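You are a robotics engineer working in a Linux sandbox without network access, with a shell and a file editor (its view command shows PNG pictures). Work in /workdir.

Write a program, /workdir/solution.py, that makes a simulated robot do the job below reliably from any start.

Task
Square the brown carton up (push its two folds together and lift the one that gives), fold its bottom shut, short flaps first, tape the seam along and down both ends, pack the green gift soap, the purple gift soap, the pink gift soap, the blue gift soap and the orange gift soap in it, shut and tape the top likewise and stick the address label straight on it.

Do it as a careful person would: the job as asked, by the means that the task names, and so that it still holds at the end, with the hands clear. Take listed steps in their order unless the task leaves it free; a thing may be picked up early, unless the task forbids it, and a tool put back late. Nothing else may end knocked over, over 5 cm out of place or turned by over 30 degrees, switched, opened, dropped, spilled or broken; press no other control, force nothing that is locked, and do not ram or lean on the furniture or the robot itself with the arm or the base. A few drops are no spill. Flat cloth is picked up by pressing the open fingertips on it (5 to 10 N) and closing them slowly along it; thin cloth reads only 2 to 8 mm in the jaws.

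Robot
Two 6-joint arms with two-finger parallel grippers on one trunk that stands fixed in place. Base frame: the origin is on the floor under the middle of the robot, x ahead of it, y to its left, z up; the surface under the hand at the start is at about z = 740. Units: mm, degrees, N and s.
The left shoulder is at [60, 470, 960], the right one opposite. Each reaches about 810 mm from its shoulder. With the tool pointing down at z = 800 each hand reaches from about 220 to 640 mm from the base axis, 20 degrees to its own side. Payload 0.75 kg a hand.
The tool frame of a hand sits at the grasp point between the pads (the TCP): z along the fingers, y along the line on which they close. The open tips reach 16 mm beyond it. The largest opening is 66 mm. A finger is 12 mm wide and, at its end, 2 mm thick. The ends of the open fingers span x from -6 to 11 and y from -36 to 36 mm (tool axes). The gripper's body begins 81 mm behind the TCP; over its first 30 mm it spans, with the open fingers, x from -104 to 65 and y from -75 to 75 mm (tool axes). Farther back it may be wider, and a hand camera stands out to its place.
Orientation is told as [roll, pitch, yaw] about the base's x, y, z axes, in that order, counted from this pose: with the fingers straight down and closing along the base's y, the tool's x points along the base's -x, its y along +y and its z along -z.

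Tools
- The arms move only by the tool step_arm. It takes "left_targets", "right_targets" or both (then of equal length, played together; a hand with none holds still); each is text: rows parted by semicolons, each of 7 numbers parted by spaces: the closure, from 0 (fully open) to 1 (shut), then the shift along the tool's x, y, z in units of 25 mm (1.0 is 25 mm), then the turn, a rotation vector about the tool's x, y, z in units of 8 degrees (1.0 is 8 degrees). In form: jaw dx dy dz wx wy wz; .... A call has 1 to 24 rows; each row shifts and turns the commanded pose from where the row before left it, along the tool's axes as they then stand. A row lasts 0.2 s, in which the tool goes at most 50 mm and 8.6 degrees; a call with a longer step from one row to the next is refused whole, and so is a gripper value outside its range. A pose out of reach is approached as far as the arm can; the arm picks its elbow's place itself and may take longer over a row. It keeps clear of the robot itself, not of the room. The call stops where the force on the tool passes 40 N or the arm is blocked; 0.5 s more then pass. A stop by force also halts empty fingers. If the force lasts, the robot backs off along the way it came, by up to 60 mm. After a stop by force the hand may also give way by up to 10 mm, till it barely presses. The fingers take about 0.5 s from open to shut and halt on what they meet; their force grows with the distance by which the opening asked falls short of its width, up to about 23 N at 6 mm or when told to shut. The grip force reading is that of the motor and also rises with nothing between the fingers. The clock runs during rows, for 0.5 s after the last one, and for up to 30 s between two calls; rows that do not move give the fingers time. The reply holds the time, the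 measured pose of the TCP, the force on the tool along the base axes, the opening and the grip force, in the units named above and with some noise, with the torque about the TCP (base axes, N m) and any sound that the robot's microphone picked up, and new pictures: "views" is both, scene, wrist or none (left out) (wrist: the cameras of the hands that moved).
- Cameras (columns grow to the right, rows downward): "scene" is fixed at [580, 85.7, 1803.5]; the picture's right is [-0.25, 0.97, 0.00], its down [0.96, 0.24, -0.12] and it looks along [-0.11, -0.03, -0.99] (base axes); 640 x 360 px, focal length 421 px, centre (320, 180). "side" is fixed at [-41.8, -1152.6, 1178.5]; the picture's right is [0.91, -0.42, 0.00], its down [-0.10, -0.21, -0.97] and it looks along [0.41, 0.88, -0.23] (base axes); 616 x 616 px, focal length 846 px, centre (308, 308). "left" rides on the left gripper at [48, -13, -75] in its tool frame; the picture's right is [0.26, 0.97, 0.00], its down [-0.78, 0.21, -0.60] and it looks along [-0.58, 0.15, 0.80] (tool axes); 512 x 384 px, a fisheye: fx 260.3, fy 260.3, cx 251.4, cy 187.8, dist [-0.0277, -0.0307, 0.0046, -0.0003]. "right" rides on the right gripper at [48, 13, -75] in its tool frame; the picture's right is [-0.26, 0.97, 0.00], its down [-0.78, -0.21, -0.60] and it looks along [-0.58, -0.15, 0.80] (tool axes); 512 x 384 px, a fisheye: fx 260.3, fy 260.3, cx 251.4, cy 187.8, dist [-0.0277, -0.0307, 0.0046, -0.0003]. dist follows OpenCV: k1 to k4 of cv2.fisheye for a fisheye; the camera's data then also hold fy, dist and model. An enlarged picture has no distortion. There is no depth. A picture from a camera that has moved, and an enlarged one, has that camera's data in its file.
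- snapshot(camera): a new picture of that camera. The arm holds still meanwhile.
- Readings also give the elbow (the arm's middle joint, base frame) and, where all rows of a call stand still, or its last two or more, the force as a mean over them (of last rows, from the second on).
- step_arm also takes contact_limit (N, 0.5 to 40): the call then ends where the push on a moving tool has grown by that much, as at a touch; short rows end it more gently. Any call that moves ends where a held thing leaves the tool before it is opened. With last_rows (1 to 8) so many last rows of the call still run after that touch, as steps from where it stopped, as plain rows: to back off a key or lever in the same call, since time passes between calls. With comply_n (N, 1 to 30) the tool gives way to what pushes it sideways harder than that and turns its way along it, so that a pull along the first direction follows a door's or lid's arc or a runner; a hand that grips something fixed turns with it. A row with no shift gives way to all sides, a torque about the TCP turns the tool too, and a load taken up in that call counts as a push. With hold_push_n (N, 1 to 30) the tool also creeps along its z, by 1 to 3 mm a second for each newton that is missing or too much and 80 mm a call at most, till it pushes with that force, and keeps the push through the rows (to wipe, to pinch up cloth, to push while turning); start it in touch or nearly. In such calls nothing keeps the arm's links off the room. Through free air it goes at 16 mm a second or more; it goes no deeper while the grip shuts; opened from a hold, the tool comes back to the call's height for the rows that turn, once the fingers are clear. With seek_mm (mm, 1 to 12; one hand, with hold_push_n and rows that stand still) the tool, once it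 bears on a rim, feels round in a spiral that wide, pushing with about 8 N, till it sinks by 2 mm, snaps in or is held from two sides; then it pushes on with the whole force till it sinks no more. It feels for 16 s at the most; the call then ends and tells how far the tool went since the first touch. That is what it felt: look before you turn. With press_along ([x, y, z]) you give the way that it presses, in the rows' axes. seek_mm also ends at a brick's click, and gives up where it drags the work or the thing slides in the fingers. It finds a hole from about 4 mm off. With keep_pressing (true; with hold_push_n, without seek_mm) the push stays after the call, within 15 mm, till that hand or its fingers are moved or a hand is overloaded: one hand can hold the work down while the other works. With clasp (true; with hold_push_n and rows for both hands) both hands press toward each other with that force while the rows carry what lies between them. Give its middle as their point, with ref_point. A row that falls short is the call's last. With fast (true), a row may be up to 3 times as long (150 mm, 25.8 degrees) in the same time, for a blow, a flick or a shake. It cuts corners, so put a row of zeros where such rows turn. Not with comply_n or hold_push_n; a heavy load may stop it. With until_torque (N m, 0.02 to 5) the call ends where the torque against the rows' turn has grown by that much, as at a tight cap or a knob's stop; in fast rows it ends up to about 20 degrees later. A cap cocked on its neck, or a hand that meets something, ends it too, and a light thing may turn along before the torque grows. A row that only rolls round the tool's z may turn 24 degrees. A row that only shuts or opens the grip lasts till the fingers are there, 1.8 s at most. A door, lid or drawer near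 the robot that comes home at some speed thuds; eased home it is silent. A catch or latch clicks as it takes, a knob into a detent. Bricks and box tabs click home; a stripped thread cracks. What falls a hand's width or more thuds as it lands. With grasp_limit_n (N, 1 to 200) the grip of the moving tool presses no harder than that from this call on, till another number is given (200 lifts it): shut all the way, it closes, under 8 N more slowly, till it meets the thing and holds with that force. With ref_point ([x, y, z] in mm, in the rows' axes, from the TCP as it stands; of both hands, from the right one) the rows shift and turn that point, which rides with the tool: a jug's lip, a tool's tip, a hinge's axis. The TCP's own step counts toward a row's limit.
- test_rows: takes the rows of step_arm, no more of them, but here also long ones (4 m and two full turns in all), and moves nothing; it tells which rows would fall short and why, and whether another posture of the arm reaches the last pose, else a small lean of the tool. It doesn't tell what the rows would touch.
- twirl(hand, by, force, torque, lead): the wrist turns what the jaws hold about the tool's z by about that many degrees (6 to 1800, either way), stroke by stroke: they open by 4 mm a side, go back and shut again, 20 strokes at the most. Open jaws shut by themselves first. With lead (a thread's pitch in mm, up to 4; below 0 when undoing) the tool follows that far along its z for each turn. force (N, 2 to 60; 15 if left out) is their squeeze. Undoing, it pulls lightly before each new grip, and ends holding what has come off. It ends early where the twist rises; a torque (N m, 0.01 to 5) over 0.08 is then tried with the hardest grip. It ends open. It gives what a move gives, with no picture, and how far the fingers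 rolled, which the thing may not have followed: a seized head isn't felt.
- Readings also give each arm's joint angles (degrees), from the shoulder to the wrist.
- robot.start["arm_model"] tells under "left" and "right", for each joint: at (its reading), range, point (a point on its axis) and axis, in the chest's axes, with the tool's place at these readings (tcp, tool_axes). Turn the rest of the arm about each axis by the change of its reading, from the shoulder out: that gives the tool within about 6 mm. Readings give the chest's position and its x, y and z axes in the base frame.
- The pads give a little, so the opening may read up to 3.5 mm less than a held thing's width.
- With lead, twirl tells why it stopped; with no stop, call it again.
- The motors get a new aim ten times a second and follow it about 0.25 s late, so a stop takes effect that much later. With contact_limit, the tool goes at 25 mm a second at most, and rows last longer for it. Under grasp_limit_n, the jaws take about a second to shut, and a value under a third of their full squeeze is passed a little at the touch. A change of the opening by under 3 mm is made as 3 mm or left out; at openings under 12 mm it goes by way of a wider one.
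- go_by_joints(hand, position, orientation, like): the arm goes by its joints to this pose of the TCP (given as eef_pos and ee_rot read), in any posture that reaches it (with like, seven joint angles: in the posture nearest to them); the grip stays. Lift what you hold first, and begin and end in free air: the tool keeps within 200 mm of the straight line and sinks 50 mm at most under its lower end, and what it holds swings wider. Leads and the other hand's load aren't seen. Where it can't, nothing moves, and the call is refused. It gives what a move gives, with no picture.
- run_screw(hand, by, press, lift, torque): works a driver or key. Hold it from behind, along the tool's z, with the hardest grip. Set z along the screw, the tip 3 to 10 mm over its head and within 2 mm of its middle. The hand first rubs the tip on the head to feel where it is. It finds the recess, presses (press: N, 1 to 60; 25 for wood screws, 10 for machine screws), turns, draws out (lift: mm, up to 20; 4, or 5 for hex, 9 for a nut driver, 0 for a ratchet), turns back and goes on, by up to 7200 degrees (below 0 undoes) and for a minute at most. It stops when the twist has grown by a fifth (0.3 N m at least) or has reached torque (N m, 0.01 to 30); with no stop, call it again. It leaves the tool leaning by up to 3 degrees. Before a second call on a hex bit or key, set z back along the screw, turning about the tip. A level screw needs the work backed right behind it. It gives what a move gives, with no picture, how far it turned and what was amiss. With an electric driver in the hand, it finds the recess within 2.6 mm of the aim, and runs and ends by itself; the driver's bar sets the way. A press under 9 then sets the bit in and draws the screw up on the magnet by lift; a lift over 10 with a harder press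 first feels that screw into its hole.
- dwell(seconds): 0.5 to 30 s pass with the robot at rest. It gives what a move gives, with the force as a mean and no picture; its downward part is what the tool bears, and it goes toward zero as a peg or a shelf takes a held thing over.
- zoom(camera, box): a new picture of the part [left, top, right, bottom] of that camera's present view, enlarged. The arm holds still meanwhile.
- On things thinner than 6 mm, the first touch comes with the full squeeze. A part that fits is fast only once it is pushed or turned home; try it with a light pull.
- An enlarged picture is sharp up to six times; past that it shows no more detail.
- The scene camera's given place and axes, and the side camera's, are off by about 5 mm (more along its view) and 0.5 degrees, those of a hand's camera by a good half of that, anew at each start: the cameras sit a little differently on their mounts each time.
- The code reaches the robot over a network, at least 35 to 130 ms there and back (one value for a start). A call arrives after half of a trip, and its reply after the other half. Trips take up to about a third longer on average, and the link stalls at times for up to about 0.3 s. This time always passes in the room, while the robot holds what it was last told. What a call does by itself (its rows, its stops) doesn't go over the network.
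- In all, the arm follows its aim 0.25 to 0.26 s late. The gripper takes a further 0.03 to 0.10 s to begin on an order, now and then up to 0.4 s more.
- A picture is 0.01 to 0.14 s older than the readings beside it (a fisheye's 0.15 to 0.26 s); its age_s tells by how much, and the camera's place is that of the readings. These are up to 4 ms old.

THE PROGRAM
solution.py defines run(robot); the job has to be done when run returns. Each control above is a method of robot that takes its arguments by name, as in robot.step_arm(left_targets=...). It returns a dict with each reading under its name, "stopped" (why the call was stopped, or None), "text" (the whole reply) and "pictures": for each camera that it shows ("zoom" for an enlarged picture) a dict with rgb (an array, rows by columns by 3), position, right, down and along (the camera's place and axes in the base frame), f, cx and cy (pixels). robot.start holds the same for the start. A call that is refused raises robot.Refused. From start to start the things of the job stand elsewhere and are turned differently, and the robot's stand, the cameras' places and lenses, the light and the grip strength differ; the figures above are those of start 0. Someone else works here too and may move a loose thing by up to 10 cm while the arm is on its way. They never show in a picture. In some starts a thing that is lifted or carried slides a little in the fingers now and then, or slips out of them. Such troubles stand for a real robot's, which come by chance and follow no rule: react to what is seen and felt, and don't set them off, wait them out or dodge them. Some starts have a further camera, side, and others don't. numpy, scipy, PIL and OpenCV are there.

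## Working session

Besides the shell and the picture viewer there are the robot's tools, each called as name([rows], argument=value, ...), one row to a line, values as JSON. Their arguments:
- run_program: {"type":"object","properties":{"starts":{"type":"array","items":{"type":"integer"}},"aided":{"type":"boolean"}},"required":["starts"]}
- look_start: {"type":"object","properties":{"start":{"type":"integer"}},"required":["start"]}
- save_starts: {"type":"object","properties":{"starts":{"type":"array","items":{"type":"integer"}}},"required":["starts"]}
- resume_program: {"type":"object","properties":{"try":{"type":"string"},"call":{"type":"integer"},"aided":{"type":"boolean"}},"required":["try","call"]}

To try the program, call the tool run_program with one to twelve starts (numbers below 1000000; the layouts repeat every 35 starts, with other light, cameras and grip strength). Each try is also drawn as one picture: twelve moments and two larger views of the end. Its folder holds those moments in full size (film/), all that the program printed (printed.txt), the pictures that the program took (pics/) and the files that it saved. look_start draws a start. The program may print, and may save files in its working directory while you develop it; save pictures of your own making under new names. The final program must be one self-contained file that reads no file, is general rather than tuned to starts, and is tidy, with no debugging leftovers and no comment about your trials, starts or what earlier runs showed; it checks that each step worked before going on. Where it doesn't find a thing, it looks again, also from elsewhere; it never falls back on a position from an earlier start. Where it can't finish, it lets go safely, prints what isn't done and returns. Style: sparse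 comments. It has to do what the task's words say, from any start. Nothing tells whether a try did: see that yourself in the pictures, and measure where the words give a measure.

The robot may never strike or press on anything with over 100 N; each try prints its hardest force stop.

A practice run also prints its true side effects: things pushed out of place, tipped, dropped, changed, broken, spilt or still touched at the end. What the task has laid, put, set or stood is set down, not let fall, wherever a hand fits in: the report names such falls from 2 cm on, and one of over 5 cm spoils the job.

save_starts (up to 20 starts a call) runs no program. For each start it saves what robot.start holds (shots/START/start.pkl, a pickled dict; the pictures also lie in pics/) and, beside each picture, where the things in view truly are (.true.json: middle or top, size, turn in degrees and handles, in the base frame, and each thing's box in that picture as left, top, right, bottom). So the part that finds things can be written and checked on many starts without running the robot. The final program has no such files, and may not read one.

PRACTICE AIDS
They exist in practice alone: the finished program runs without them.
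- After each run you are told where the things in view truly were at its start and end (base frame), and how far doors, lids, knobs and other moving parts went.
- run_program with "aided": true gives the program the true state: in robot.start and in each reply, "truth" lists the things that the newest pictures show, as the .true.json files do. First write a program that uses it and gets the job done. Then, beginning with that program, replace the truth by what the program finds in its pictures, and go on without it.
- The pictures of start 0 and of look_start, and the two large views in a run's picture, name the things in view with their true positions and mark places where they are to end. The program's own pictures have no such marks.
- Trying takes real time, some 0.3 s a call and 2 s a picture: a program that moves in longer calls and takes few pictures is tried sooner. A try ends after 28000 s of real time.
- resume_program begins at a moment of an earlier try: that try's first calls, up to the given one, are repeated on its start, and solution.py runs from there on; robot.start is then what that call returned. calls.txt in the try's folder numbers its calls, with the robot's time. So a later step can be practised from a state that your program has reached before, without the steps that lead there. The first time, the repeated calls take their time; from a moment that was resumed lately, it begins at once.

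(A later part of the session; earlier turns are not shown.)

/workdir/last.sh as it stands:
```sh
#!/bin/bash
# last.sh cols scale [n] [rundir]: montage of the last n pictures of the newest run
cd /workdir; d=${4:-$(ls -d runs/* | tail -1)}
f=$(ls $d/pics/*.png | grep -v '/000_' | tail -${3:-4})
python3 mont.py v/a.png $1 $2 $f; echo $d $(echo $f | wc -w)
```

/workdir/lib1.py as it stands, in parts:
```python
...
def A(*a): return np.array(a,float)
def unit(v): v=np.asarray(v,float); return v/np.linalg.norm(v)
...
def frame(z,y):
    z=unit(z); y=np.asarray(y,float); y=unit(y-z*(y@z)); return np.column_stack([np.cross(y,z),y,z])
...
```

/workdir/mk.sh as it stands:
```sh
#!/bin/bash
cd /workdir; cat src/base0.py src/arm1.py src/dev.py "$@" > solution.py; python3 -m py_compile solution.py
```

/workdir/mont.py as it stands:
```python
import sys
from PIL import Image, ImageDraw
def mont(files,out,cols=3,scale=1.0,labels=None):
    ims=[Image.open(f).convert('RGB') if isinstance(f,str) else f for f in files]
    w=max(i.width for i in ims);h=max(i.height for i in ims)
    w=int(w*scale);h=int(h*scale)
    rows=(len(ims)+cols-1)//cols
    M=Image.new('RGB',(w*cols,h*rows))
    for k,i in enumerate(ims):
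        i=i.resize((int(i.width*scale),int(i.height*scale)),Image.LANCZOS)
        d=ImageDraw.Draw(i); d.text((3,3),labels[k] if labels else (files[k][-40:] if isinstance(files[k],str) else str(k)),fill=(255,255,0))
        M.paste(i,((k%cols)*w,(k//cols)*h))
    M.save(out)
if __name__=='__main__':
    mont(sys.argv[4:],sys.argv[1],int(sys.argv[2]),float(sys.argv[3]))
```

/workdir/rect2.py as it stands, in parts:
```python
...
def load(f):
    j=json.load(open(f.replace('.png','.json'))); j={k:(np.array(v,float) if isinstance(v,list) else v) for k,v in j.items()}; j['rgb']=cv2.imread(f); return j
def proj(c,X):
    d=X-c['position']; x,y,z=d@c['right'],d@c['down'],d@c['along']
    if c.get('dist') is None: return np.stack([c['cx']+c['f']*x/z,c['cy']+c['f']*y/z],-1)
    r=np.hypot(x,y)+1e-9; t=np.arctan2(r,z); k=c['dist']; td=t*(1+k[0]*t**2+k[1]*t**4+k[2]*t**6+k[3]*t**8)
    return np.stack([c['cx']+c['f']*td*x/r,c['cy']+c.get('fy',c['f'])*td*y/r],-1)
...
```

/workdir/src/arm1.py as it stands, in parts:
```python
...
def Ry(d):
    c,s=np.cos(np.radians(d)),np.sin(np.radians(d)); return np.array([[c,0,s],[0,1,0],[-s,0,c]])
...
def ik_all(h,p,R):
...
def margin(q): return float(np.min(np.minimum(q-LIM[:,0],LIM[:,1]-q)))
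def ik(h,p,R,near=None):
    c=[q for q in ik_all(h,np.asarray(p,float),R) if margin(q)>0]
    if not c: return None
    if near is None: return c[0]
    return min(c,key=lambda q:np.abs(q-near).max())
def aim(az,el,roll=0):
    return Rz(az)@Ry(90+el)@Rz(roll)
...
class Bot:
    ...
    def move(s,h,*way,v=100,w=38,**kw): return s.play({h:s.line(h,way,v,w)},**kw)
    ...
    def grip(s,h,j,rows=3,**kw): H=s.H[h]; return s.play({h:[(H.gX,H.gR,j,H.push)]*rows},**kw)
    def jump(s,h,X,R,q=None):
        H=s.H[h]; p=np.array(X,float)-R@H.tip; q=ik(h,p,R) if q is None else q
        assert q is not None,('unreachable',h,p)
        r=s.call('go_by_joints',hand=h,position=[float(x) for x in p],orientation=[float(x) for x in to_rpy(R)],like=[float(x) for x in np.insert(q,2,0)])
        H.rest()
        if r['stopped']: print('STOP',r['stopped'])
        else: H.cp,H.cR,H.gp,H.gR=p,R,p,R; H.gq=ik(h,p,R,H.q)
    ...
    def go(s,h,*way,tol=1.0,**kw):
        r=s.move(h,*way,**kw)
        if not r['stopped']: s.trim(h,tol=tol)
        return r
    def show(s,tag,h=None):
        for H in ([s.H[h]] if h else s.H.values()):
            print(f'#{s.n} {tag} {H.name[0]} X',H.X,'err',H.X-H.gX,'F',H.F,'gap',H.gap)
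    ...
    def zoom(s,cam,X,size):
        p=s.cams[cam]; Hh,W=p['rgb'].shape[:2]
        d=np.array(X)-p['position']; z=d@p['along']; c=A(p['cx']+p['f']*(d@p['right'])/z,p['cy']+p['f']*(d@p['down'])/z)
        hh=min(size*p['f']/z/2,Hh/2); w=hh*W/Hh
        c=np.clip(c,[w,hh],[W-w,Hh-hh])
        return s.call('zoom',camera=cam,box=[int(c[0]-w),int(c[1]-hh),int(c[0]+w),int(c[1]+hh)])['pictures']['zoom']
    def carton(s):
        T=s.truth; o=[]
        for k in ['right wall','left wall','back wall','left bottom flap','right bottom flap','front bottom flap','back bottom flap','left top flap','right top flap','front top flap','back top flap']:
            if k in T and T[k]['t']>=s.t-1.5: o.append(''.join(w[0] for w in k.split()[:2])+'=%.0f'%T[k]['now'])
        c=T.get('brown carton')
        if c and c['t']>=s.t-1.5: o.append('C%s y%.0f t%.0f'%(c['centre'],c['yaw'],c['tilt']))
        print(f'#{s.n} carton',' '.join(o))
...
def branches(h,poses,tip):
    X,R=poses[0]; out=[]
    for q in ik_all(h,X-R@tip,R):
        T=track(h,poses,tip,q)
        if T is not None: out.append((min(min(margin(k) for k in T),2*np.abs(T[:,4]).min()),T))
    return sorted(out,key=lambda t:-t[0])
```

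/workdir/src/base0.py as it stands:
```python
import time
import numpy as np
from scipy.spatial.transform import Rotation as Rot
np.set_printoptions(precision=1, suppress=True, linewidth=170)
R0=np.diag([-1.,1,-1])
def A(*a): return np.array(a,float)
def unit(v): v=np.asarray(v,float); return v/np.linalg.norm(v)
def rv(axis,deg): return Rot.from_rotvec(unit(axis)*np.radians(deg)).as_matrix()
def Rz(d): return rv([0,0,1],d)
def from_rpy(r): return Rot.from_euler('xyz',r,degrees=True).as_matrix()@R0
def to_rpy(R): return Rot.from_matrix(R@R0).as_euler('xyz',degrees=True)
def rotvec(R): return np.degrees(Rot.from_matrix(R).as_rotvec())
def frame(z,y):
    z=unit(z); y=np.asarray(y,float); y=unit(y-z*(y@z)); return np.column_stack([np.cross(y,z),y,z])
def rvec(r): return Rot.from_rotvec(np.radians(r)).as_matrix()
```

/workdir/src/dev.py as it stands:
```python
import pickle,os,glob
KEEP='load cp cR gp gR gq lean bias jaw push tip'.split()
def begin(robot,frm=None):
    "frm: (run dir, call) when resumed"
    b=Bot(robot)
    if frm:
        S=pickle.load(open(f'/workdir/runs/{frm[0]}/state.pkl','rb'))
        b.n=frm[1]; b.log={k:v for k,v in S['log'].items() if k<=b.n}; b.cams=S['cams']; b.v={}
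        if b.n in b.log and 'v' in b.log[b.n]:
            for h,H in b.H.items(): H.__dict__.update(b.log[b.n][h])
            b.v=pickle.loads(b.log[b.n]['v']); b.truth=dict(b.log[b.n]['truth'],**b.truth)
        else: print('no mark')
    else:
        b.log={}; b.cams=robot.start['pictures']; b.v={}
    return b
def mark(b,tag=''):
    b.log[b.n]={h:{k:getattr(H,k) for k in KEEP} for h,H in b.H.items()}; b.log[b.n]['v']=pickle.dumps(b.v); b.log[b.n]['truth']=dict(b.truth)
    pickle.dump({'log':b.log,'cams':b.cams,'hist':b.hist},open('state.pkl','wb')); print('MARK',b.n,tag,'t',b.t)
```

resume_program(try="035_start20", call=146, aided=true)

```text
start 20: the program ran to its end; ended at 210 s after 22 calls; force stops 0; side effects: none; picture: runs/036_start20/film.png
truly, at the start (base frame, mm): brown carton middle [478.0, 74.0, 742.0], turned -85.0 degrees; green gift soap middle [615.0, 306.0, 764.0], turned 100.0 degrees; brown carton inside top [438.0, 70.0, 818.0], turned -85.0 degrees; purple gift soap middle [602.0, 415.0, 764.0], turned 93.0 degrees; pink gift soap middle [531.0, 296.0, 764.0], turned 95.0 degrees; blue gift soap middle [517.0, 405.0, 764.0], turned 102.0 degrees; orange gift soap middle [440.0, 340.0, 764.0], turned 99.0 degrees; address label middle [372.0, -438.0, 824.0], turned -89.0 degrees; brown carton back bottom flap middle [408.0, -83.0, 751.0], turned to 0.0 degrees (shut 90.0, open 0.0); brown carton right bottom flap middle [415.0, -118.0, 744.0], turned to -0.0 degrees (shut 90.0, open 0.0); brown carton front bottom flap middle [394.0, 66.0, 742.0], turned to 0.0 degrees (shut 90.0, open 0.0); brown carton back wall middle [491.0, -76.0, 751.0], turned to 178.0 degrees (shut 90.0, open 0.0); brown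 carton left bottom flap middle [395.0, 101.0, 748.0], turned to 0.0 degrees (shut 90.0, open 0.0); brown carton right wall middle [495.0, -111.0, 744.0], turned to 2.0 degrees (shut 90.0, open 0.0); soap board middle [524.0, 351.0, 744.0], turned 97.0 degrees; brown carton left wall middle [474.0, 109.0, 748.0], turned to 2.0 degrees (shut 90.0, open 0.0)
truly, at the end (base frame, mm): brown carton middle [531.0, 106.0, 743.0], turned -91.0 degrees; green gift soap middle [615.0, 306.0, 764.0], turned 100.0 degrees; brown carton inside top [489.0, 107.0, 819.0], turned -91.0 degrees; purple gift soap middle [602.0, 415.0, 764.0], turned 93.0 degrees; pink gift soap middle [531.0, 296.0, 764.0], turned 95.0 degrees; blue gift soap middle [517.0, 405.0, 764.0], turned 102.0 degrees; orange gift soap middle [440.0, 340.0, 764.0], turned 99.0 degrees; address label middle [372.0, -438.0, 824.0], turned -89.0 degrees; brown carton right bottom flap middle [448.0, -8.0, 818.0], turned to 1.4 degrees (shut 90.0, open 0.0); brown carton back bottom flap middle [444.0, 99.0, 890.0], turned to 6.4 degrees (shut 90.0, open 0.0); brown carton right wall middle [528.0, -10.0, 819.0], turned to 86.6 degrees (shut 90.0, open 0.0); brown carton left bottom flap middle [450.0, 216.0, 818.0], turned to -1.3 degrees (shut 90.0, open 0.0); brown carton back wall middle [527.0, 98.0, 896.0], turned to 93.4 degrees (shut 90.0, open 0.0); brown carton front bottom flap middle [447.0, 107.0, 742.0], turned to 1.3 degrees (shut 90.0, open 0.0); brown carton left wall middle [530.0, 214.0, 820.0], turned to 86.6 degrees (shut 90.0, open 0.0); brown carton right top flap middle [608.0, -11.0, 821.0], turned to -0.0 degrees (shut 90.0, open 0.0)
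truly, parts that move: brown carton back bottom flap turns from 90 (shut) to 0 (open) degrees: 0 at the start, -0.7 to 18.8 on the way, 6.4 at the end; brown carton right bottom flap turns from 90 (shut) to 0 (open) degrees: -0 at the start, -1.6 to 3.6 on the way, 1.4 at the end; brown carton front bottom flap turns from 90 (shut) to 0 (open) degrees: 0 at the start, -0.8 to 2.2 on the way, 1.3 at the end; brown carton back wall turns from 90 (shut) to 0 (open) degrees: 178 at the start, 45 to 178 on the way, 93.4 at the end; brown carton left bottom flap turns from 90 (shut) to 0 (open) degrees: 0 at the start, -1.3 to 1.4 on the way, -1.3 at the end; brown carton right wall turns from 90 (shut) to 0 (open) degrees: 2 at the start, 2 to 135 on the way, 86.6 at the end; brown carton left wall turns from 90 (shut) to 0 (open) degrees: 2 at the start, 2 to 135 on the way, 86.6 at the end; brown carton right top flap turns from 90 (shut) to 0 (open) degrees: -0 at the start, -0 to -0 on the way, -0 at the end
22.555245780070003 [  74.2   42.6  102.  -125.1   67.7   61.7] [ 49.7  18.   86.3  18.9  57.6 -48. ]
#158 carton rw=103 bw=77 lb=-1 rb=1 fb=2 bb=16 rt=-0 bt=0 C[530.0, 106.0, 743.0] y-90 t2
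#158 at r X [405.9  48.6 896.8] err [-4.1  3.6  0.8] F [-5.5 -8.2  6.1] gap 39.6
#160 carton rw=99 bw=81 lb=-1 rb=1 fb=1 bb=7 rt=-0 bt=0 C[531.0, 106.0, 742.0] y-91 t1
#160 shut r X [412.8  43.  893.8] err [ 2.8 -2.  -2.2] F [-4.2 -9.1  5.7] gap 0.0
MARK 160  t 202.9
#162 carton rw=88 lw=88 bw=92 lb=-1 rb=1 fb=1 bb=6 rt=-0 bt=0 C[531.0, 106.0, 743.0] y-91 t1
#162 lift r X [397.5  43.2 919.4] err [ 2.5 -1.8 -1.6] F [ 4.2 11.1 -9. ] gap 0.0
#164 carton rw=87 bw=93 lb=-1 rb=1 fb=1 bb=6 rt=-0 bt=0 C[531.0, 106.0, 743.0] y-91 t1
#164 half r X [381.6  -3.9 982.9] err [ 4.1 -1.4 -1.1] F [ 1.4  2.4 -5. ] gap 0.0
#166 carton rw=87 lw=87 bw=93 lb=-1 rb=1 fb=1 bb=6 C[531.0, 106.0, 743.0] y-91 t1
#166 up r X [349.7 -51.  971.1] err [ 4.7 -1.  -0.9] F [-7.7 -8.8 -0.9] gap 0.0
MARK 166  t 207.9
#168 carton rw=87 lw=87 bw=93 lb=-1 rb=1 fb=1 bb=6 rt=-0 C[531.0, 106.0, 743.0] y-91 t1
#168 down r X [348.6 -50.9 955.9] err [ 3.6 -0.9 -2.1] F [1.5 0.8 4.2] gap 0.0
MARK 168  t 209.4
```

```bash
cd /workdir && ./last.sh 3 .65 6
```

```text
runs/036_start20 6
```

View /workdir/v/a.png

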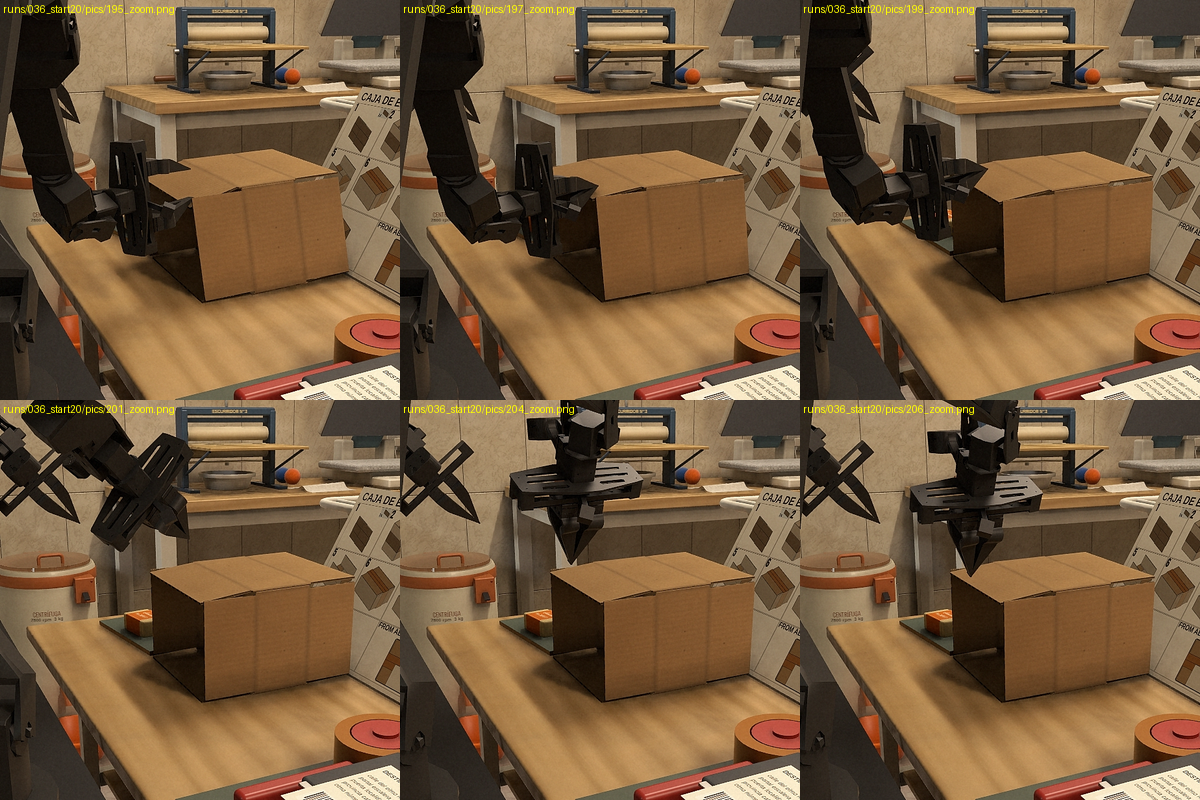

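```bash
cd /workdir && cat > src/e2.py <<'E'
def run(robot):
    b=begin(robot); H=b.R; H.tip=A(0,0,-70); cam=b.cams['side']['position']; out=[]
    b.jump('left',A(330,420,1000),aim(-20,70))
    X=A(380,-330,1080); v=unit(X-cam); dn=unit(A(0,0,-1)+v*v[2]); s=np.cross(v,dn)
    for R,j in ((frame(dn,v),0),(frame(dn,s),0),(frame(dn,s),1),(frame(dn,-s),0),(frame(s,dn),0)):
        c=[q for q in ik_all('right',X-R@H.tip,R) if margin(q)>0]
        if not c: print('no'); continue
        b.jump('right',X,R,c[0]); b.grip('right',j); p=b.zoom('side',X,300); out.append((p,H.p,H.R))
    X=A(330,-560,1080); v=unit(X-cam)
    R=frame(-v,A(0,0,1)); c=[q for q in ik_all('right',X-R@H.tip,R) if margin(q)>0]
    b.jump('right',X,R,c[0]); b.grip('right',0); p=b.zoom('side',X,300); out.append((p,H.p,H.R))
    pickle.dump(out,open('views.pkl','wb'))
E
./mk.sh src/e2.py; cat > t3.py <<'E'
import pickle,glob,cv2,numpy as np
from rect2 import proj
V=pickle.load(open(sorted(glob.glob('runs/*'))[-1]+'/views.pkl','rb')); ims=[]
for c,p,R in V:
    c={k:(np.array(v,float) if isinstance(v,list) else v) for k,v in c.items()}
    v=R.T@(p-c['position']); k=np.argmax(abs(v)); ax=[i for i in range(3) if i!=k]; s=2.2
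    a=np.arange(-120,120,1/s); bb=np.arange(-190,30,1/s) if k!=2 else np.arange(-110,110,1/s)
    T=np.zeros((len(bb),len(a),3)); T[...,ax[0]]=a[None]; T[...,ax[1]]=bb[:,None]
    if k==2: T[...,2]=-85
    uv=proj(c,T@R.T+p).astype(np.float32); im=cv2.remap(np.ascontiguousarray(c['rgb'][...,::-1]),uv[...,0],uv[...,1],cv2.INTER_CUBIC)
    im=(255*(im/255.)**.55).astype(np.uint8)
    for x in range(-120,120,20): r=int((x-a[0])*s); im[::4,r]=(0,255,255); cv2.putText(im,str(x),(r,12),0,.35,(0,255,255))
    for y in range(-180,120,20):
        r=int((y-bb[0])*s)
        if 0<=r<len(bb): im[r,::4]=(0,255,255); cv2.putText(im,str(y),(0,r),0,.35,(0,255,255))
    cv2.putText(im,'xyz'[ax[0]]+'xyz'[ax[1]],(30,40),0,.8,(0,0,255)); ims.append(im[:484,:528])
while len(ims)%3: ims.append(ims[0]*0)
cv2.imwrite('v/a.png',np.vstack([np.hstack(ims[i:i+3]) for i in range(0,len(ims),3)]))
E
```

```text
(no output)
```

run_program(starts=[20], aided=true)

```text
start 20: the program crashed; ended at 14 s after 13 calls; force stops 0; side effects: none; picture: runs/037_start20/film.png
truly, at the start (base frame, mm): brown carton middle [478.0, 74.0, 742.0], turned -85.0 degrees; green gift soap middle [615.0, 306.0, 764.0], turned 100.0 degrees; brown carton inside top [438.0, 70.0, 818.0], turned -85.0 degrees; purple gift soap middle [602.0, 415.0, 764.0], turned 93.0 degrees; pink gift soap middle [531.0, 296.0, 764.0], turned 95.0 degrees; blue gift soap middle [517.0, 405.0, 764.0], turned 102.0 degrees; orange gift soap middle [440.0, 340.0, 764.0], turned 99.0 degrees; address label middle [372.0, -438.0, 824.0], turned -89.0 degrees; brown carton back bottom flap middle [408.0, -83.0, 751.0], turned to 0.0 degrees (shut 90.0, open 0.0); brown carton right bottom flap middle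 [415.0, -118.0, 744.0], turned to -0.0 degrees (shut 90.0, open 0.0); brown carton front bottom flap middle [394.0, 66.0, 742.0], turned to 0.0 degrees (shut 90.0, open 0.0); brown carton back wall middle [491.0, -76.0, 751.0], turned to 178.0 degrees (shut 90.0, open 0.0); brown carton left bottom flap middle [395.0, 101.0, 748.0], turned to 0.0 degrees (shut 90.0, open 0.0); brown carton right wall middle [495.0, -111.0, 744.0], turned to 2.0 degrees (shut 90.0, open 0.0); soap board middle [524.0, 351.0, 744.0], turned 97.0 degrees; brown carton left wall middle [474.0, 109.0, 748.0], turned to 2.0 degrees (shut 90.0, open 0.0)
truly, at the end (base frame, mm): brown carton middle [478.0, 74.0, 742.0], turned -85.0 degrees; green gift soap middle [615.0, 306.0, 764.0], turned 100.0 degrees; brown carton inside top [438.0, 70.0, 818.0], turned -85.0 degrees; purple gift soap middle [602.0, 415.0, 764.0], turned 93.0 degrees; pink gift soap middle [531.0, 296.0, 764.0], turned 95.0 degrees; blue gift soap middle [517.0, 405.0, 764.0], turned 102.0 degrees; orange gift soap middle [440.0, 340.0, 764.0], turned 99.0 degrees; address label middle [372.0, -438.0, 824.0], turned -89.0 degrees; label feeder middle [398.0, -437.0, 786.0], turned -89.0 degrees; red tape gun middle [457.0, -309.0, 778.0], turned 1.0 degrees; tape board middle [450.0, -370.0, 744.0], turned -89.0 degrees; soap board middle [524.0, 351.0, 744.0], turned 97.0 degrees; brown carton right bottom flap middle [415.0, -118.0, 744.0], turned to -0.0 degrees (shut 90.0, open 0.0); brown carton back bottom flap middle [408.0, -83.0, 751.0], turned to 0.0 degrees (shut 90.0, open 0.0); brown carton right wall middle [495.0, -111.0, 744.0], turned to 2.0 degrees (shut 90.0, open 0.0); brown carton back wall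 middle [491.0, -76.0, 751.0], turned to 178.0 degrees (shut 90.0, open 0.0)
truly, parts that move: brown carton back bottom flap turns from 90 (shut) to 0 (open) degrees: 0 at the start, 0 to 0 on the way, 0 at the end; brown carton right bottom flap turns from 90 (shut) to 0 (open) degrees: -0 at the start, -0 to -0 on the way, -0 at the end; brown carton front bottom flap turns from 90 (shut) to 0 (open) degrees: 0 at the start, 0 to 0 on the way, 0 at the end; brown carton back wall turns from 90 (shut) to 0 (open) degrees: 178 at the start, 178 to 178 on the way, 178 at the end; brown carton left bottom flap turns from 90 (shut) to 0 (open) degrees: 0 at the start, 0 to 0 on the way, 0 at the end; brown carton right wall turns from 90 (shut) to 0 (open) degrees: 2 at the start, 2 to 2 on the way, 2 at the end; brown carton left wall turns from 90 (shut) to 0 (open) degrees: 2 at the start, 2 to 2 on the way, 2 at the end
no
Traceback (most recent call last):
  File "solution.py", line 236, in run
    b.jump('right',X,R,c[0]); b.grip('right',0); p=b.zoom('side',X,300); out.append((p,H.p,H.R))
                       ~^^^
IndexError: list index out of range
```

```bash
cd /workdir && python3 t3.py
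```

```text
Traceback (most recent call last):
  File "/workdir/t3.py", line 3, in <module>
    V=pickle.load(open(sorted(glob.glob('runs/*'))[-1]+'/views.pkl','rb')); ims=[]
                  ~~~~^^^^^^^^^^^^^^^^^^^^^^^^^^^^^^^^^^^^^^^^^^^^^^^^^^^
FileNotFoundError: [Errno 2] No such file or directory: 'runs/037_start20/views.pkl'
```

View /workdir/v/a.png

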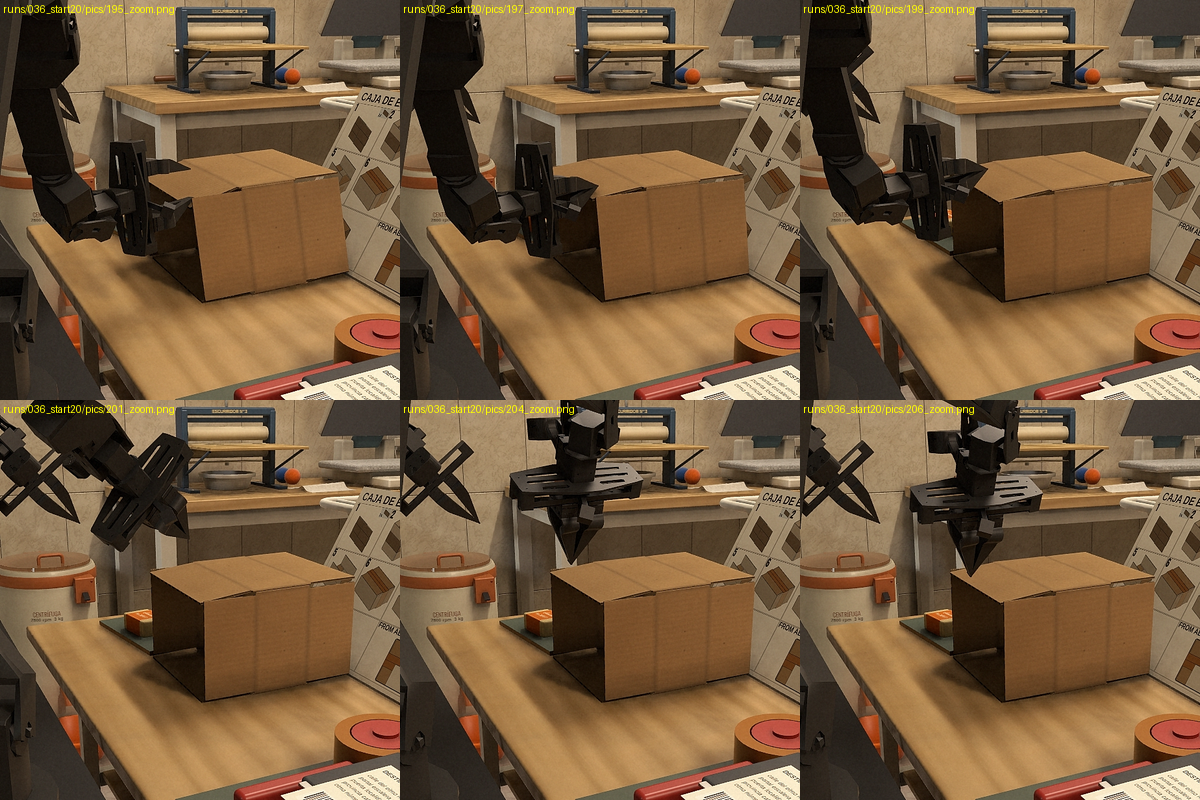

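```bash
cd /workdir && cat > src/e2.py <<'E'
def run(robot):
    b=begin(robot); H=b.R; H.tip=A(0,0,-70); cam=b.cams['side']['position']; out=[]
    b.jump('left',A(330,420,1000),aim(-20,70))
    for X,k,j in ((A(380,-330,1080),0,0),(A(380,-330,1080),1,0),(A(380,-330,1080),1,1),(A(380,-330,1080),2,1),(A(300,-530,1080),3,0),(A(300,-530,1080),4,1)):
        v=unit(X-cam); dn=unit(A(0,0,-1)+v*v[2]); s=np.cross(v,dn)
        R=[frame(dn,v),frame(dn,s),frame(dn,-s),frame(-v,dn),frame(-v,-dn)][k]
        c=[q for q in ik_all('right',X-R@H.tip,R) if margin(q)>0]
        if not c: print('no',k); continue
        try: b.jump('right',X,R,c[0])
        except robot.Refused as e: print(e); continue
        b.grip('right',j); p=b.zoom('side',X,300); out.append((p,H.p,H.R))
        pickle.dump(out,open('views.pkl','wb'))
E
./mk.sh src/e2.py
```

```text
(no output)
```

run_program(starts=[20], aided=true)

```text
start 20: the program ran to its end; ended at 14 s after 13 calls; force stops 0; side effects: none; picture: runs/038_start20/film.png
truly, at the start (base frame, mm): brown carton middle [478.0, 74.0, 742.0], turned -85.0 degrees; green gift soap middle [615.0, 306.0, 764.0], turned 100.0 degrees; brown carton inside top [438.0, 70.0, 818.0], turned -85.0 degrees; purple gift soap middle [602.0, 415.0, 764.0], turned 93.0 degrees; pink gift soap middle [531.0, 296.0, 764.0], turned 95.0 degrees; blue gift soap middle [517.0, 405.0, 764.0], turned 102.0 degrees; orange gift soap middle [440.0, 340.0, 764.0], turned 99.0 degrees; address label middle [372.0, -438.0, 824.0], turned -89.0 degrees; brown carton back bottom flap middle [408.0, -83.0, 751.0], turned to 0.0 degrees (shut 90.0, open 0.0); brown carton right bottom flap middle [415.0, -118.0, 744.0], turned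 to -0.0 degrees (shut 90.0, open 0.0); brown carton front bottom flap middle [394.0, 66.0, 742.0], turned to 0.0 degrees (shut 90.0, open 0.0); brown carton back wall middle [491.0, -76.0, 751.0], turned to 178.0 degrees (shut 90.0, open 0.0); brown carton left bottom flap middle [395.0, 101.0, 748.0], turned to 0.0 degrees (shut 90.0, open 0.0); brown carton right wall middle [495.0, -111.0, 744.0], turned to 2.0 degrees (shut 90.0, open 0.0); soap board middle [524.0, 351.0, 744.0], turned 97.0 degrees; brown carton left wall middle [474.0, 109.0, 748.0], turned to 2.0 degrees (shut 90.0, open 0.0)
truly, at the end (base frame, mm): brown carton middle [478.0, 74.0, 742.0], turned -85.0 degrees; green gift soap middle [615.0, 306.0, 764.0], turned 100.0 degrees; brown carton inside top [438.0, 70.0, 818.0], turned -85.0 degrees; purple gift soap middle [602.0, 415.0, 764.0], turned 93.0 degrees; pink gift soap middle [531.0, 296.0, 764.0], turned 95.0 degrees; blue gift soap middle [517.0, 405.0, 764.0], turned 102.0 degrees; orange gift soap middle [440.0, 340.0, 764.0], turned 99.0 degrees; address label middle [372.0, -438.0, 824.0], turned -89.0 degrees; label feeder middle [398.0, -437.0, 786.0], turned -89.0 degrees; red tape gun middle [457.0, -309.0, 778.0], turned 1.0 degrees; tape board middle [450.0, -370.0, 744.0], turned -89.0 degrees; soap board middle [524.0, 351.0, 744.0], turned 97.0 degrees; brown carton right bottom flap middle [415.0, -118.0, 744.0], turned to -0.0 degrees (shut 90.0, open 0.0); brown carton back bottom flap middle [408.0, -83.0, 751.0], turned to 0.0 degrees (shut 90.0, open 0.0); brown carton right wall middle [495.0, -111.0, 744.0], turned to 2.0 degrees (shut 90.0, open 0.0); brown carton back wall middle [491.0, -76.0, 751.0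], turned to 178.0 degrees (shut 90.0, open 0.0)
truly, parts that move: brown carton back bottom flap turns from 90 (shut) to 0 (open) degrees: 0 at the start, 0 to 0 on the way, 0 at the end; brown carton right bottom flap turns from 90 (shut) to 0 (open) degrees: -0 at the start, -0 to -0 on the way, -0 at the end; brown carton front bottom flap turns from 90 (shut) to 0 (open) degrees: 0 at the start, 0 to 0 on the way, 0 at the end; brown carton back wall turns from 90 (shut) to 0 (open) degrees: 178 at the start, 178 to 178 on the way, 178 at the end; brown carton left bottom flap turns from 90 (shut) to 0 (open) degrees: 0 at the start, 0 to 0 on the way, 0 at the end; brown carton right wall turns from 90 (shut) to 0 (open) degrees: 2 at the start, 2 to 2 on the way, 2 at the end; brown carton left wall turns from 90 (shut) to 0 (open) degrees: 2 at the start, 2 to 2 on the way, 2 at the end
no 3
no 4
```

```bash
cd /workdir && python3 t3.py
```

```text
(no output)
```

View /workdir/v/a.png

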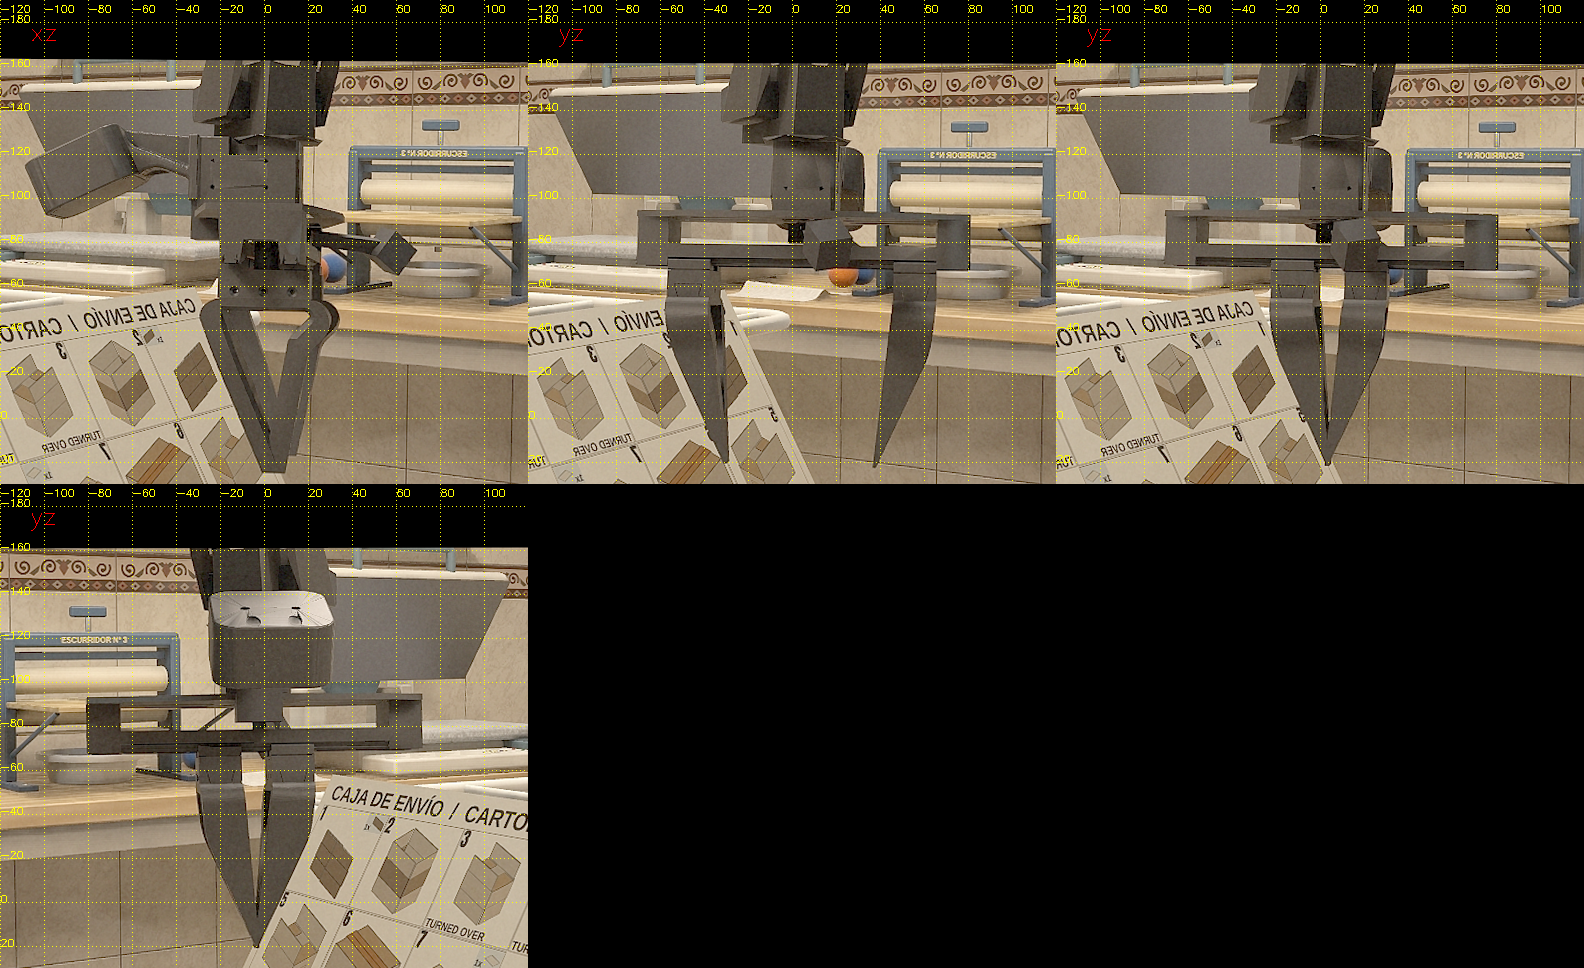

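```bash
cd /workdir
cat > src/e2.py <<'E'
def run(robot):
    b=begin(robot,('035_start20',146)); H=b.R
    C=A(470,65,740)
    def look(tag):
        b.zoom('side',C+[-50,-20,130],560); b.carton(); b.show(tag,'right')
    b.move('left',(b.L.gX+[-30,0,25],None,None,[0,0,0])); b.move('left',(A(300,330,950),))
    b.move('right',(H.gX+[-20,-40,130],),(A(330,-230,1000),)); look('away')
    H.tip=A(0,0,0)
    R=aim(20,0,-90); P0=A(408,55,896); P1=A(345,-40,972); d=R[:,2]
    poses=[(P0+(P1-P0)*t+[0,0,50*np.sin(np.pi*t)],Ry(90*t)@R) for t in np.linspace(0,1,13)]
    m,T=branches('right',[(P0-d*60,R)]+poses,H.tip)[0]; print(m,T[0],T[-1])
    S=A(340,-100,1000)
    b.jump('right',S,R,ik('right',S,R,T[0])); b.grip('right',.3); look('jumped')
    b.go('right',(P0-d*70+[0,0,80],),(P0-d*70,)); look('before'); mark(b); b.go('right',(P0,),v=60); look('at')
    b.grip('right',1,rows=5); H.load=.09; look('shut'); mark(b)
    if H.gap<1: return
    b.move('right',(P0+[-15,0,25],)); look('lift')
    b.move('right',*poses[2:7]); look('half')
    b.move('right',*poses[7:]); look('up'); mark(b)
    b.move('right',(P1+[0,0,-14],),v=20); look('down'); mark(b)
E
./mk.sh src/e2.py
```

```text
(no output)
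```

resume_program(try="035_start20", call=146, aided=true)

```text
start 20: the program ran to its end; ended at 213 s after 25 calls; force stops 0; side effects: parcel back bottom is still touched; picture: runs/039_start20/film.png
truly, at the start (base frame, mm): brown carton middle [478.0, 74.0, 742.0], turned -85.0 degrees; green gift soap middle [615.0, 306.0, 764.0], turned 100.0 degrees; brown carton inside top [438.0, 70.0, 818.0], turned -85.0 degrees; purple gift soap middle [602.0, 415.0, 764.0], turned 93.0 degrees; pink gift soap middle [531.0, 296.0, 764.0], turned 95.0 degrees; blue gift soap middle [517.0, 405.0, 764.0], turned 102.0 degrees; orange gift soap middle [440.0, 340.0, 764.0], turned 99.0 degrees; address label middle [372.0, -438.0, 824.0], turned -89.0 degrees; brown carton back bottom flap middle [408.0, -83.0, 751.0], turned to 0.0 degrees (shut 90.0, open 0.0); brown carton right bottom flap middle [415.0, -118.0, 744.0], turned to -0.0 degrees (shut 90.0, open 0.0); brown carton front bottom flap middle [394.0, 66.0, 742.0], turned to 0.0 degrees (shut 90.0, open 0.0); brown carton back wall middle [491.0, -76.0, 751.0], turned to 178.0 degrees (shut 90.0, open 0.0); brown carton left bottom flap middle [395.0, 101.0, 748.0], turned to 0.0 degrees (shut 90.0, open 0.0); brown carton right wall middle [495.0, -111.0, 744.0], turned to 2.0 degrees (shut 90.0, open 0.0); soap board middle [524.0, 351.0, 744.0], turned 97.0 degrees; brown carton left wall middle [474.0, 109.0, 748.0], turned to 2.0 degrees (shut 90.0, open 0.0)
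truly, at the end (base frame, mm): brown carton middle [203.0, 17.0, 858.0], turned -85.0 degrees; green gift soap middle [615.0, 306.0, 764.0], turned 100.0 degrees; brown carton inside top [279.0, 23.0, 899.0], turned -85.0 degrees; purple gift soap middle [602.0, 415.0, 764.0], turned 93.0 degrees; pink gift soap middle [531.0, 296.0, 764.0], turned 95.0 degrees; blue gift soap middle [517.0, 405.0, 764.0], turned 102.0 degrees; orange gift soap middle [440.0, 340.0, 764.0], turned 99.0 degrees; address label middle [372.0, -438.0, 824.0], turned -89.0 degrees; brown carton back bottom flap middle [350.0, -18.0, 945.0], turned to 1.1 degrees (shut 90.0, open 0.0); brown carton right bottom flap middle [285.0, -111.0, 939.0], turned to 1.4 degrees (shut 90.0, open 0.0); brown carton back wall middle [353.0, -17.0, 861.0], turned to 108.2 degrees (shut 90.0, open 0.0); brown carton right wall middle [287.0, -112.0, 860.0], turned to 71.8 degrees (shut 90.0, open 0.0); brown carton front bottom flap middle [202.0, 17.0, 941.0], turned to 0.4 degrees (shut 90.0, open 0.0); brown carton left bottom flap middle [267.0, 111.0, 939.0], turned to 0.4 degrees (shut 90.0, open 0.0); brown carton back top flap middle [354.0, -17.0, 778.0], turned to 1.7 degrees (shut 90.0, open 0.0); brown carton left wall middle [269.0, 111.0, 860.0], turned to 71.8 degrees (shut 90.0, open 0.0)
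truly, parts that move: brown carton back bottom flap turns from 90 (shut) to 0 (open) degrees: 0 at the start, -8.5 to 1.6 on the way, 1.1 at the end; brown carton right bottom flap turns from 90 (shut) to 0 (open) degrees: -0 at the start, -0 to 1.5 on the way, 1.4 at the end; brown carton front bottom flap turns from 90 (shut) to 0 (open) degrees: 0 at the start, 0 to 0.4 on the way, 0.4 at the end; brown carton back wall turns from 90 (shut) to 0 (open) degrees: 178 at the start, 93.5 to 178 on the way, 108.2 at the end; brown carton left bottom flap turns from 90 (shut) to 0 (open) degrees: 0 at the start, 0 to 0.4 on the way, 0.4 at the end; brown carton right wall turns from 90 (shut) to 0 (open) degrees: 2 at the start, 2 to 86.5 on the way, 71.8 at the end; brown carton left wall turns from 90 (shut) to 0 (open) degrees: 2 at the start, 2 to 86.5 on the way, 71.8 at the end; brown carton right top flap turns from 90 (shut) to 0 (open) degrees: -0 at the start, -0 to -0 on the way, -0 at the end
#150 carton rw=86 lw=86 lb=0 rb=2 bb=2 C[506.0, 94.0, 742.0] y-90 t0
#150 away r X [ 334.8 -231.4 1001.1] err [ 4.8 -1.4  1.1] F [8.6 5.9 1. ] gap 65.9
19.683497432029306 [  76.6   45.7   94.6 -116.9   69.4   55.2] [ 51.8  21.6  79.5  13.7  63.7 -42.7]
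#153 carton rw=86 lw=86 bw=94 lb=0 rb=2 bb=2 rt=-0 C[506.0, 94.0, 742.0] y-90 t0
#153 jumped r X [ 340.6 -100.   997.6] err [ 0.6  0.  -2.4] F [ 0.2 -1.1 -1.9] gap 46.1
#157 carton rw=86 lw=86 bw=94 lb=0 rb=2 fb=0 bb=2 bt=0 C[506.0, 94.0, 742.0] y-90 t0
#157 before r X [341.8  30.5 894.7] err [-0.4 -0.6 -1.3] F [ 3.2  9.7 -9.6] gap 46.1
MARK 157  t 200.2
#161 carton rw=86 lw=86 bw=94 lb=0 rb=2 fb=0 bb=2 bt=0 C[506.0, 94.0, 742.0] y-90 t0
#161 at r X [407.7  57.9 898.2] err [-0.3  2.9  2.2] F [ 1.3  4.9 -7.3] gap 46.1
#163 carton rw=84 lw=84 bw=96 lb=0 rb=2 fb=0 bb=1 bt=0 C[508.0, 92.0, 749.0] y-91 t3
#163 shut r X [407.7  58.5 899.3] err [-0.3  3.5  3.3] F [ 1.   1.2 -1.3] gap 2.5
MARK 163  t 206.1
#165 carton rw=84 lw=84 bw=96 lb=0 rb=2 fb=0 bb=1 bt=0 C[491.0, 87.0, 768.0] y-91 t5
#165 lift r X [391.5  57.2 919.4] err [-1.5  2.2 -1.6] F [  5.7  12.6 -10.4] gap 2.5
#167 carton rw=75 lw=75 bw=105 lb=0 rb=2 fb=0 bb=-8 bt=0 C[391.0, 61.0, 800.0] y-90 t29
#167 half r X [379.1   8.6 990.2] err [2.6 1.1 6.2] F [ 1.5  2.1 -4.2] gap 2.9
#169 carton rw=72 lw=72 bw=108 lb=0 rb=1 fb=0 bb=-1 bt=0 C[200.0, 17.0, 857.0] y-85 t86
#169 up r X [345.5 -38.5 973.2] err [0.5 1.5 1.2] F [-8.2 -9.8 -3.4] gap 2.4
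MARK 169  t 211.4
#171 carton rw=72 lw=72 bw=108 lb=0 rb=1 fb=0 bb=1 bt=2 C[203.0, 17.0, 858.0] y-85 t89
#171 down r X [351.  -39.3 966.6] err [6.  0.7 8.6] F [ 4.7  3.1 15.7] gap 2.5
MARK 171  t 212.9
```

```bash
cd /workdir && ./last.sh 3 .6 9
```

```text
runs/039_start20 9
```

View /workdir/v/a.png

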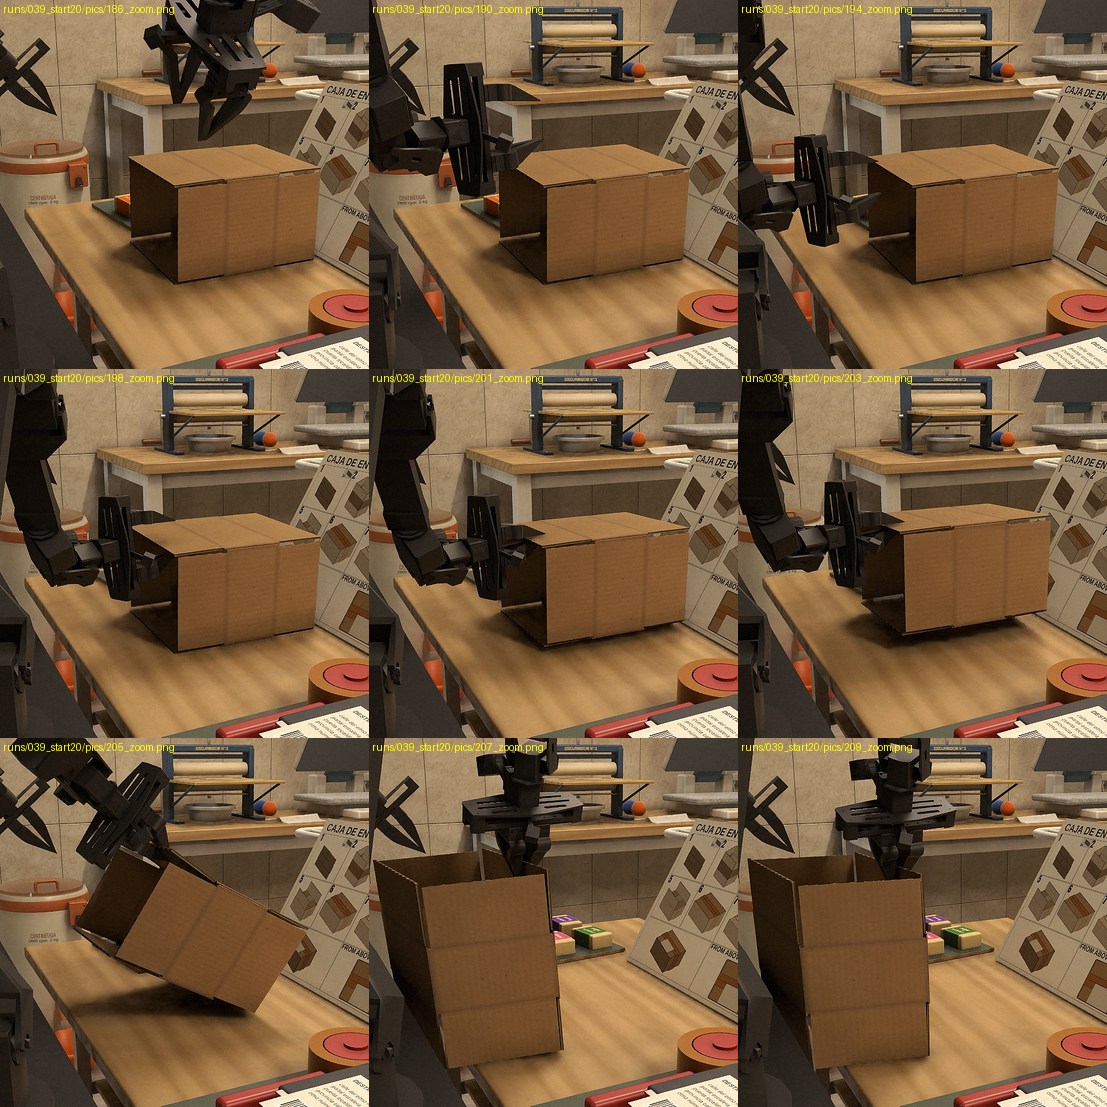

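```bash
cd /workdir
cat > src/e2.py <<'E'
def run(robot):
    b=begin(robot,('039_start20',163)); H=b.R
    C=A(420,0,740)
    def look(tag):
        b.zoom('side',C+[0,0,150],520); b.carton()
    R=aim(20,0,-90); P0=A(408,55,896); P1=A(478,-45,975)
    def pose(t):
        f=np.radians(90*t); P=P0+(P1-P0)*t; P[2]=max(765+218*np.sin(f)+157*np.cos(f),P[2]); return (P,Ry(90*t)@R)
    poses=[pose(t) for t in np.linspace(0,1,13)]
    b.move('right',(P0+[0,0,30],)); b.move('right',*poses[1:7]); look('half')
    b.move('right',*poses[7:]); look('up'); mark(b)
    b.move('right',(P1+[0,0,-10],),v=20); b.show('down','right'); b.grip('right',.4); H.load=0; b.move('right',(H.gX+[-20,-20,60],)); look('down')
    b.move('right',(A(330,-250,1050),)); b.zoom('scene',C+[0,0,150],400); b.carton(); print(b.truth['brown carton inside'])
    mark(b)
E
./mk.sh src/e2.py
```

```text
(no output)
```

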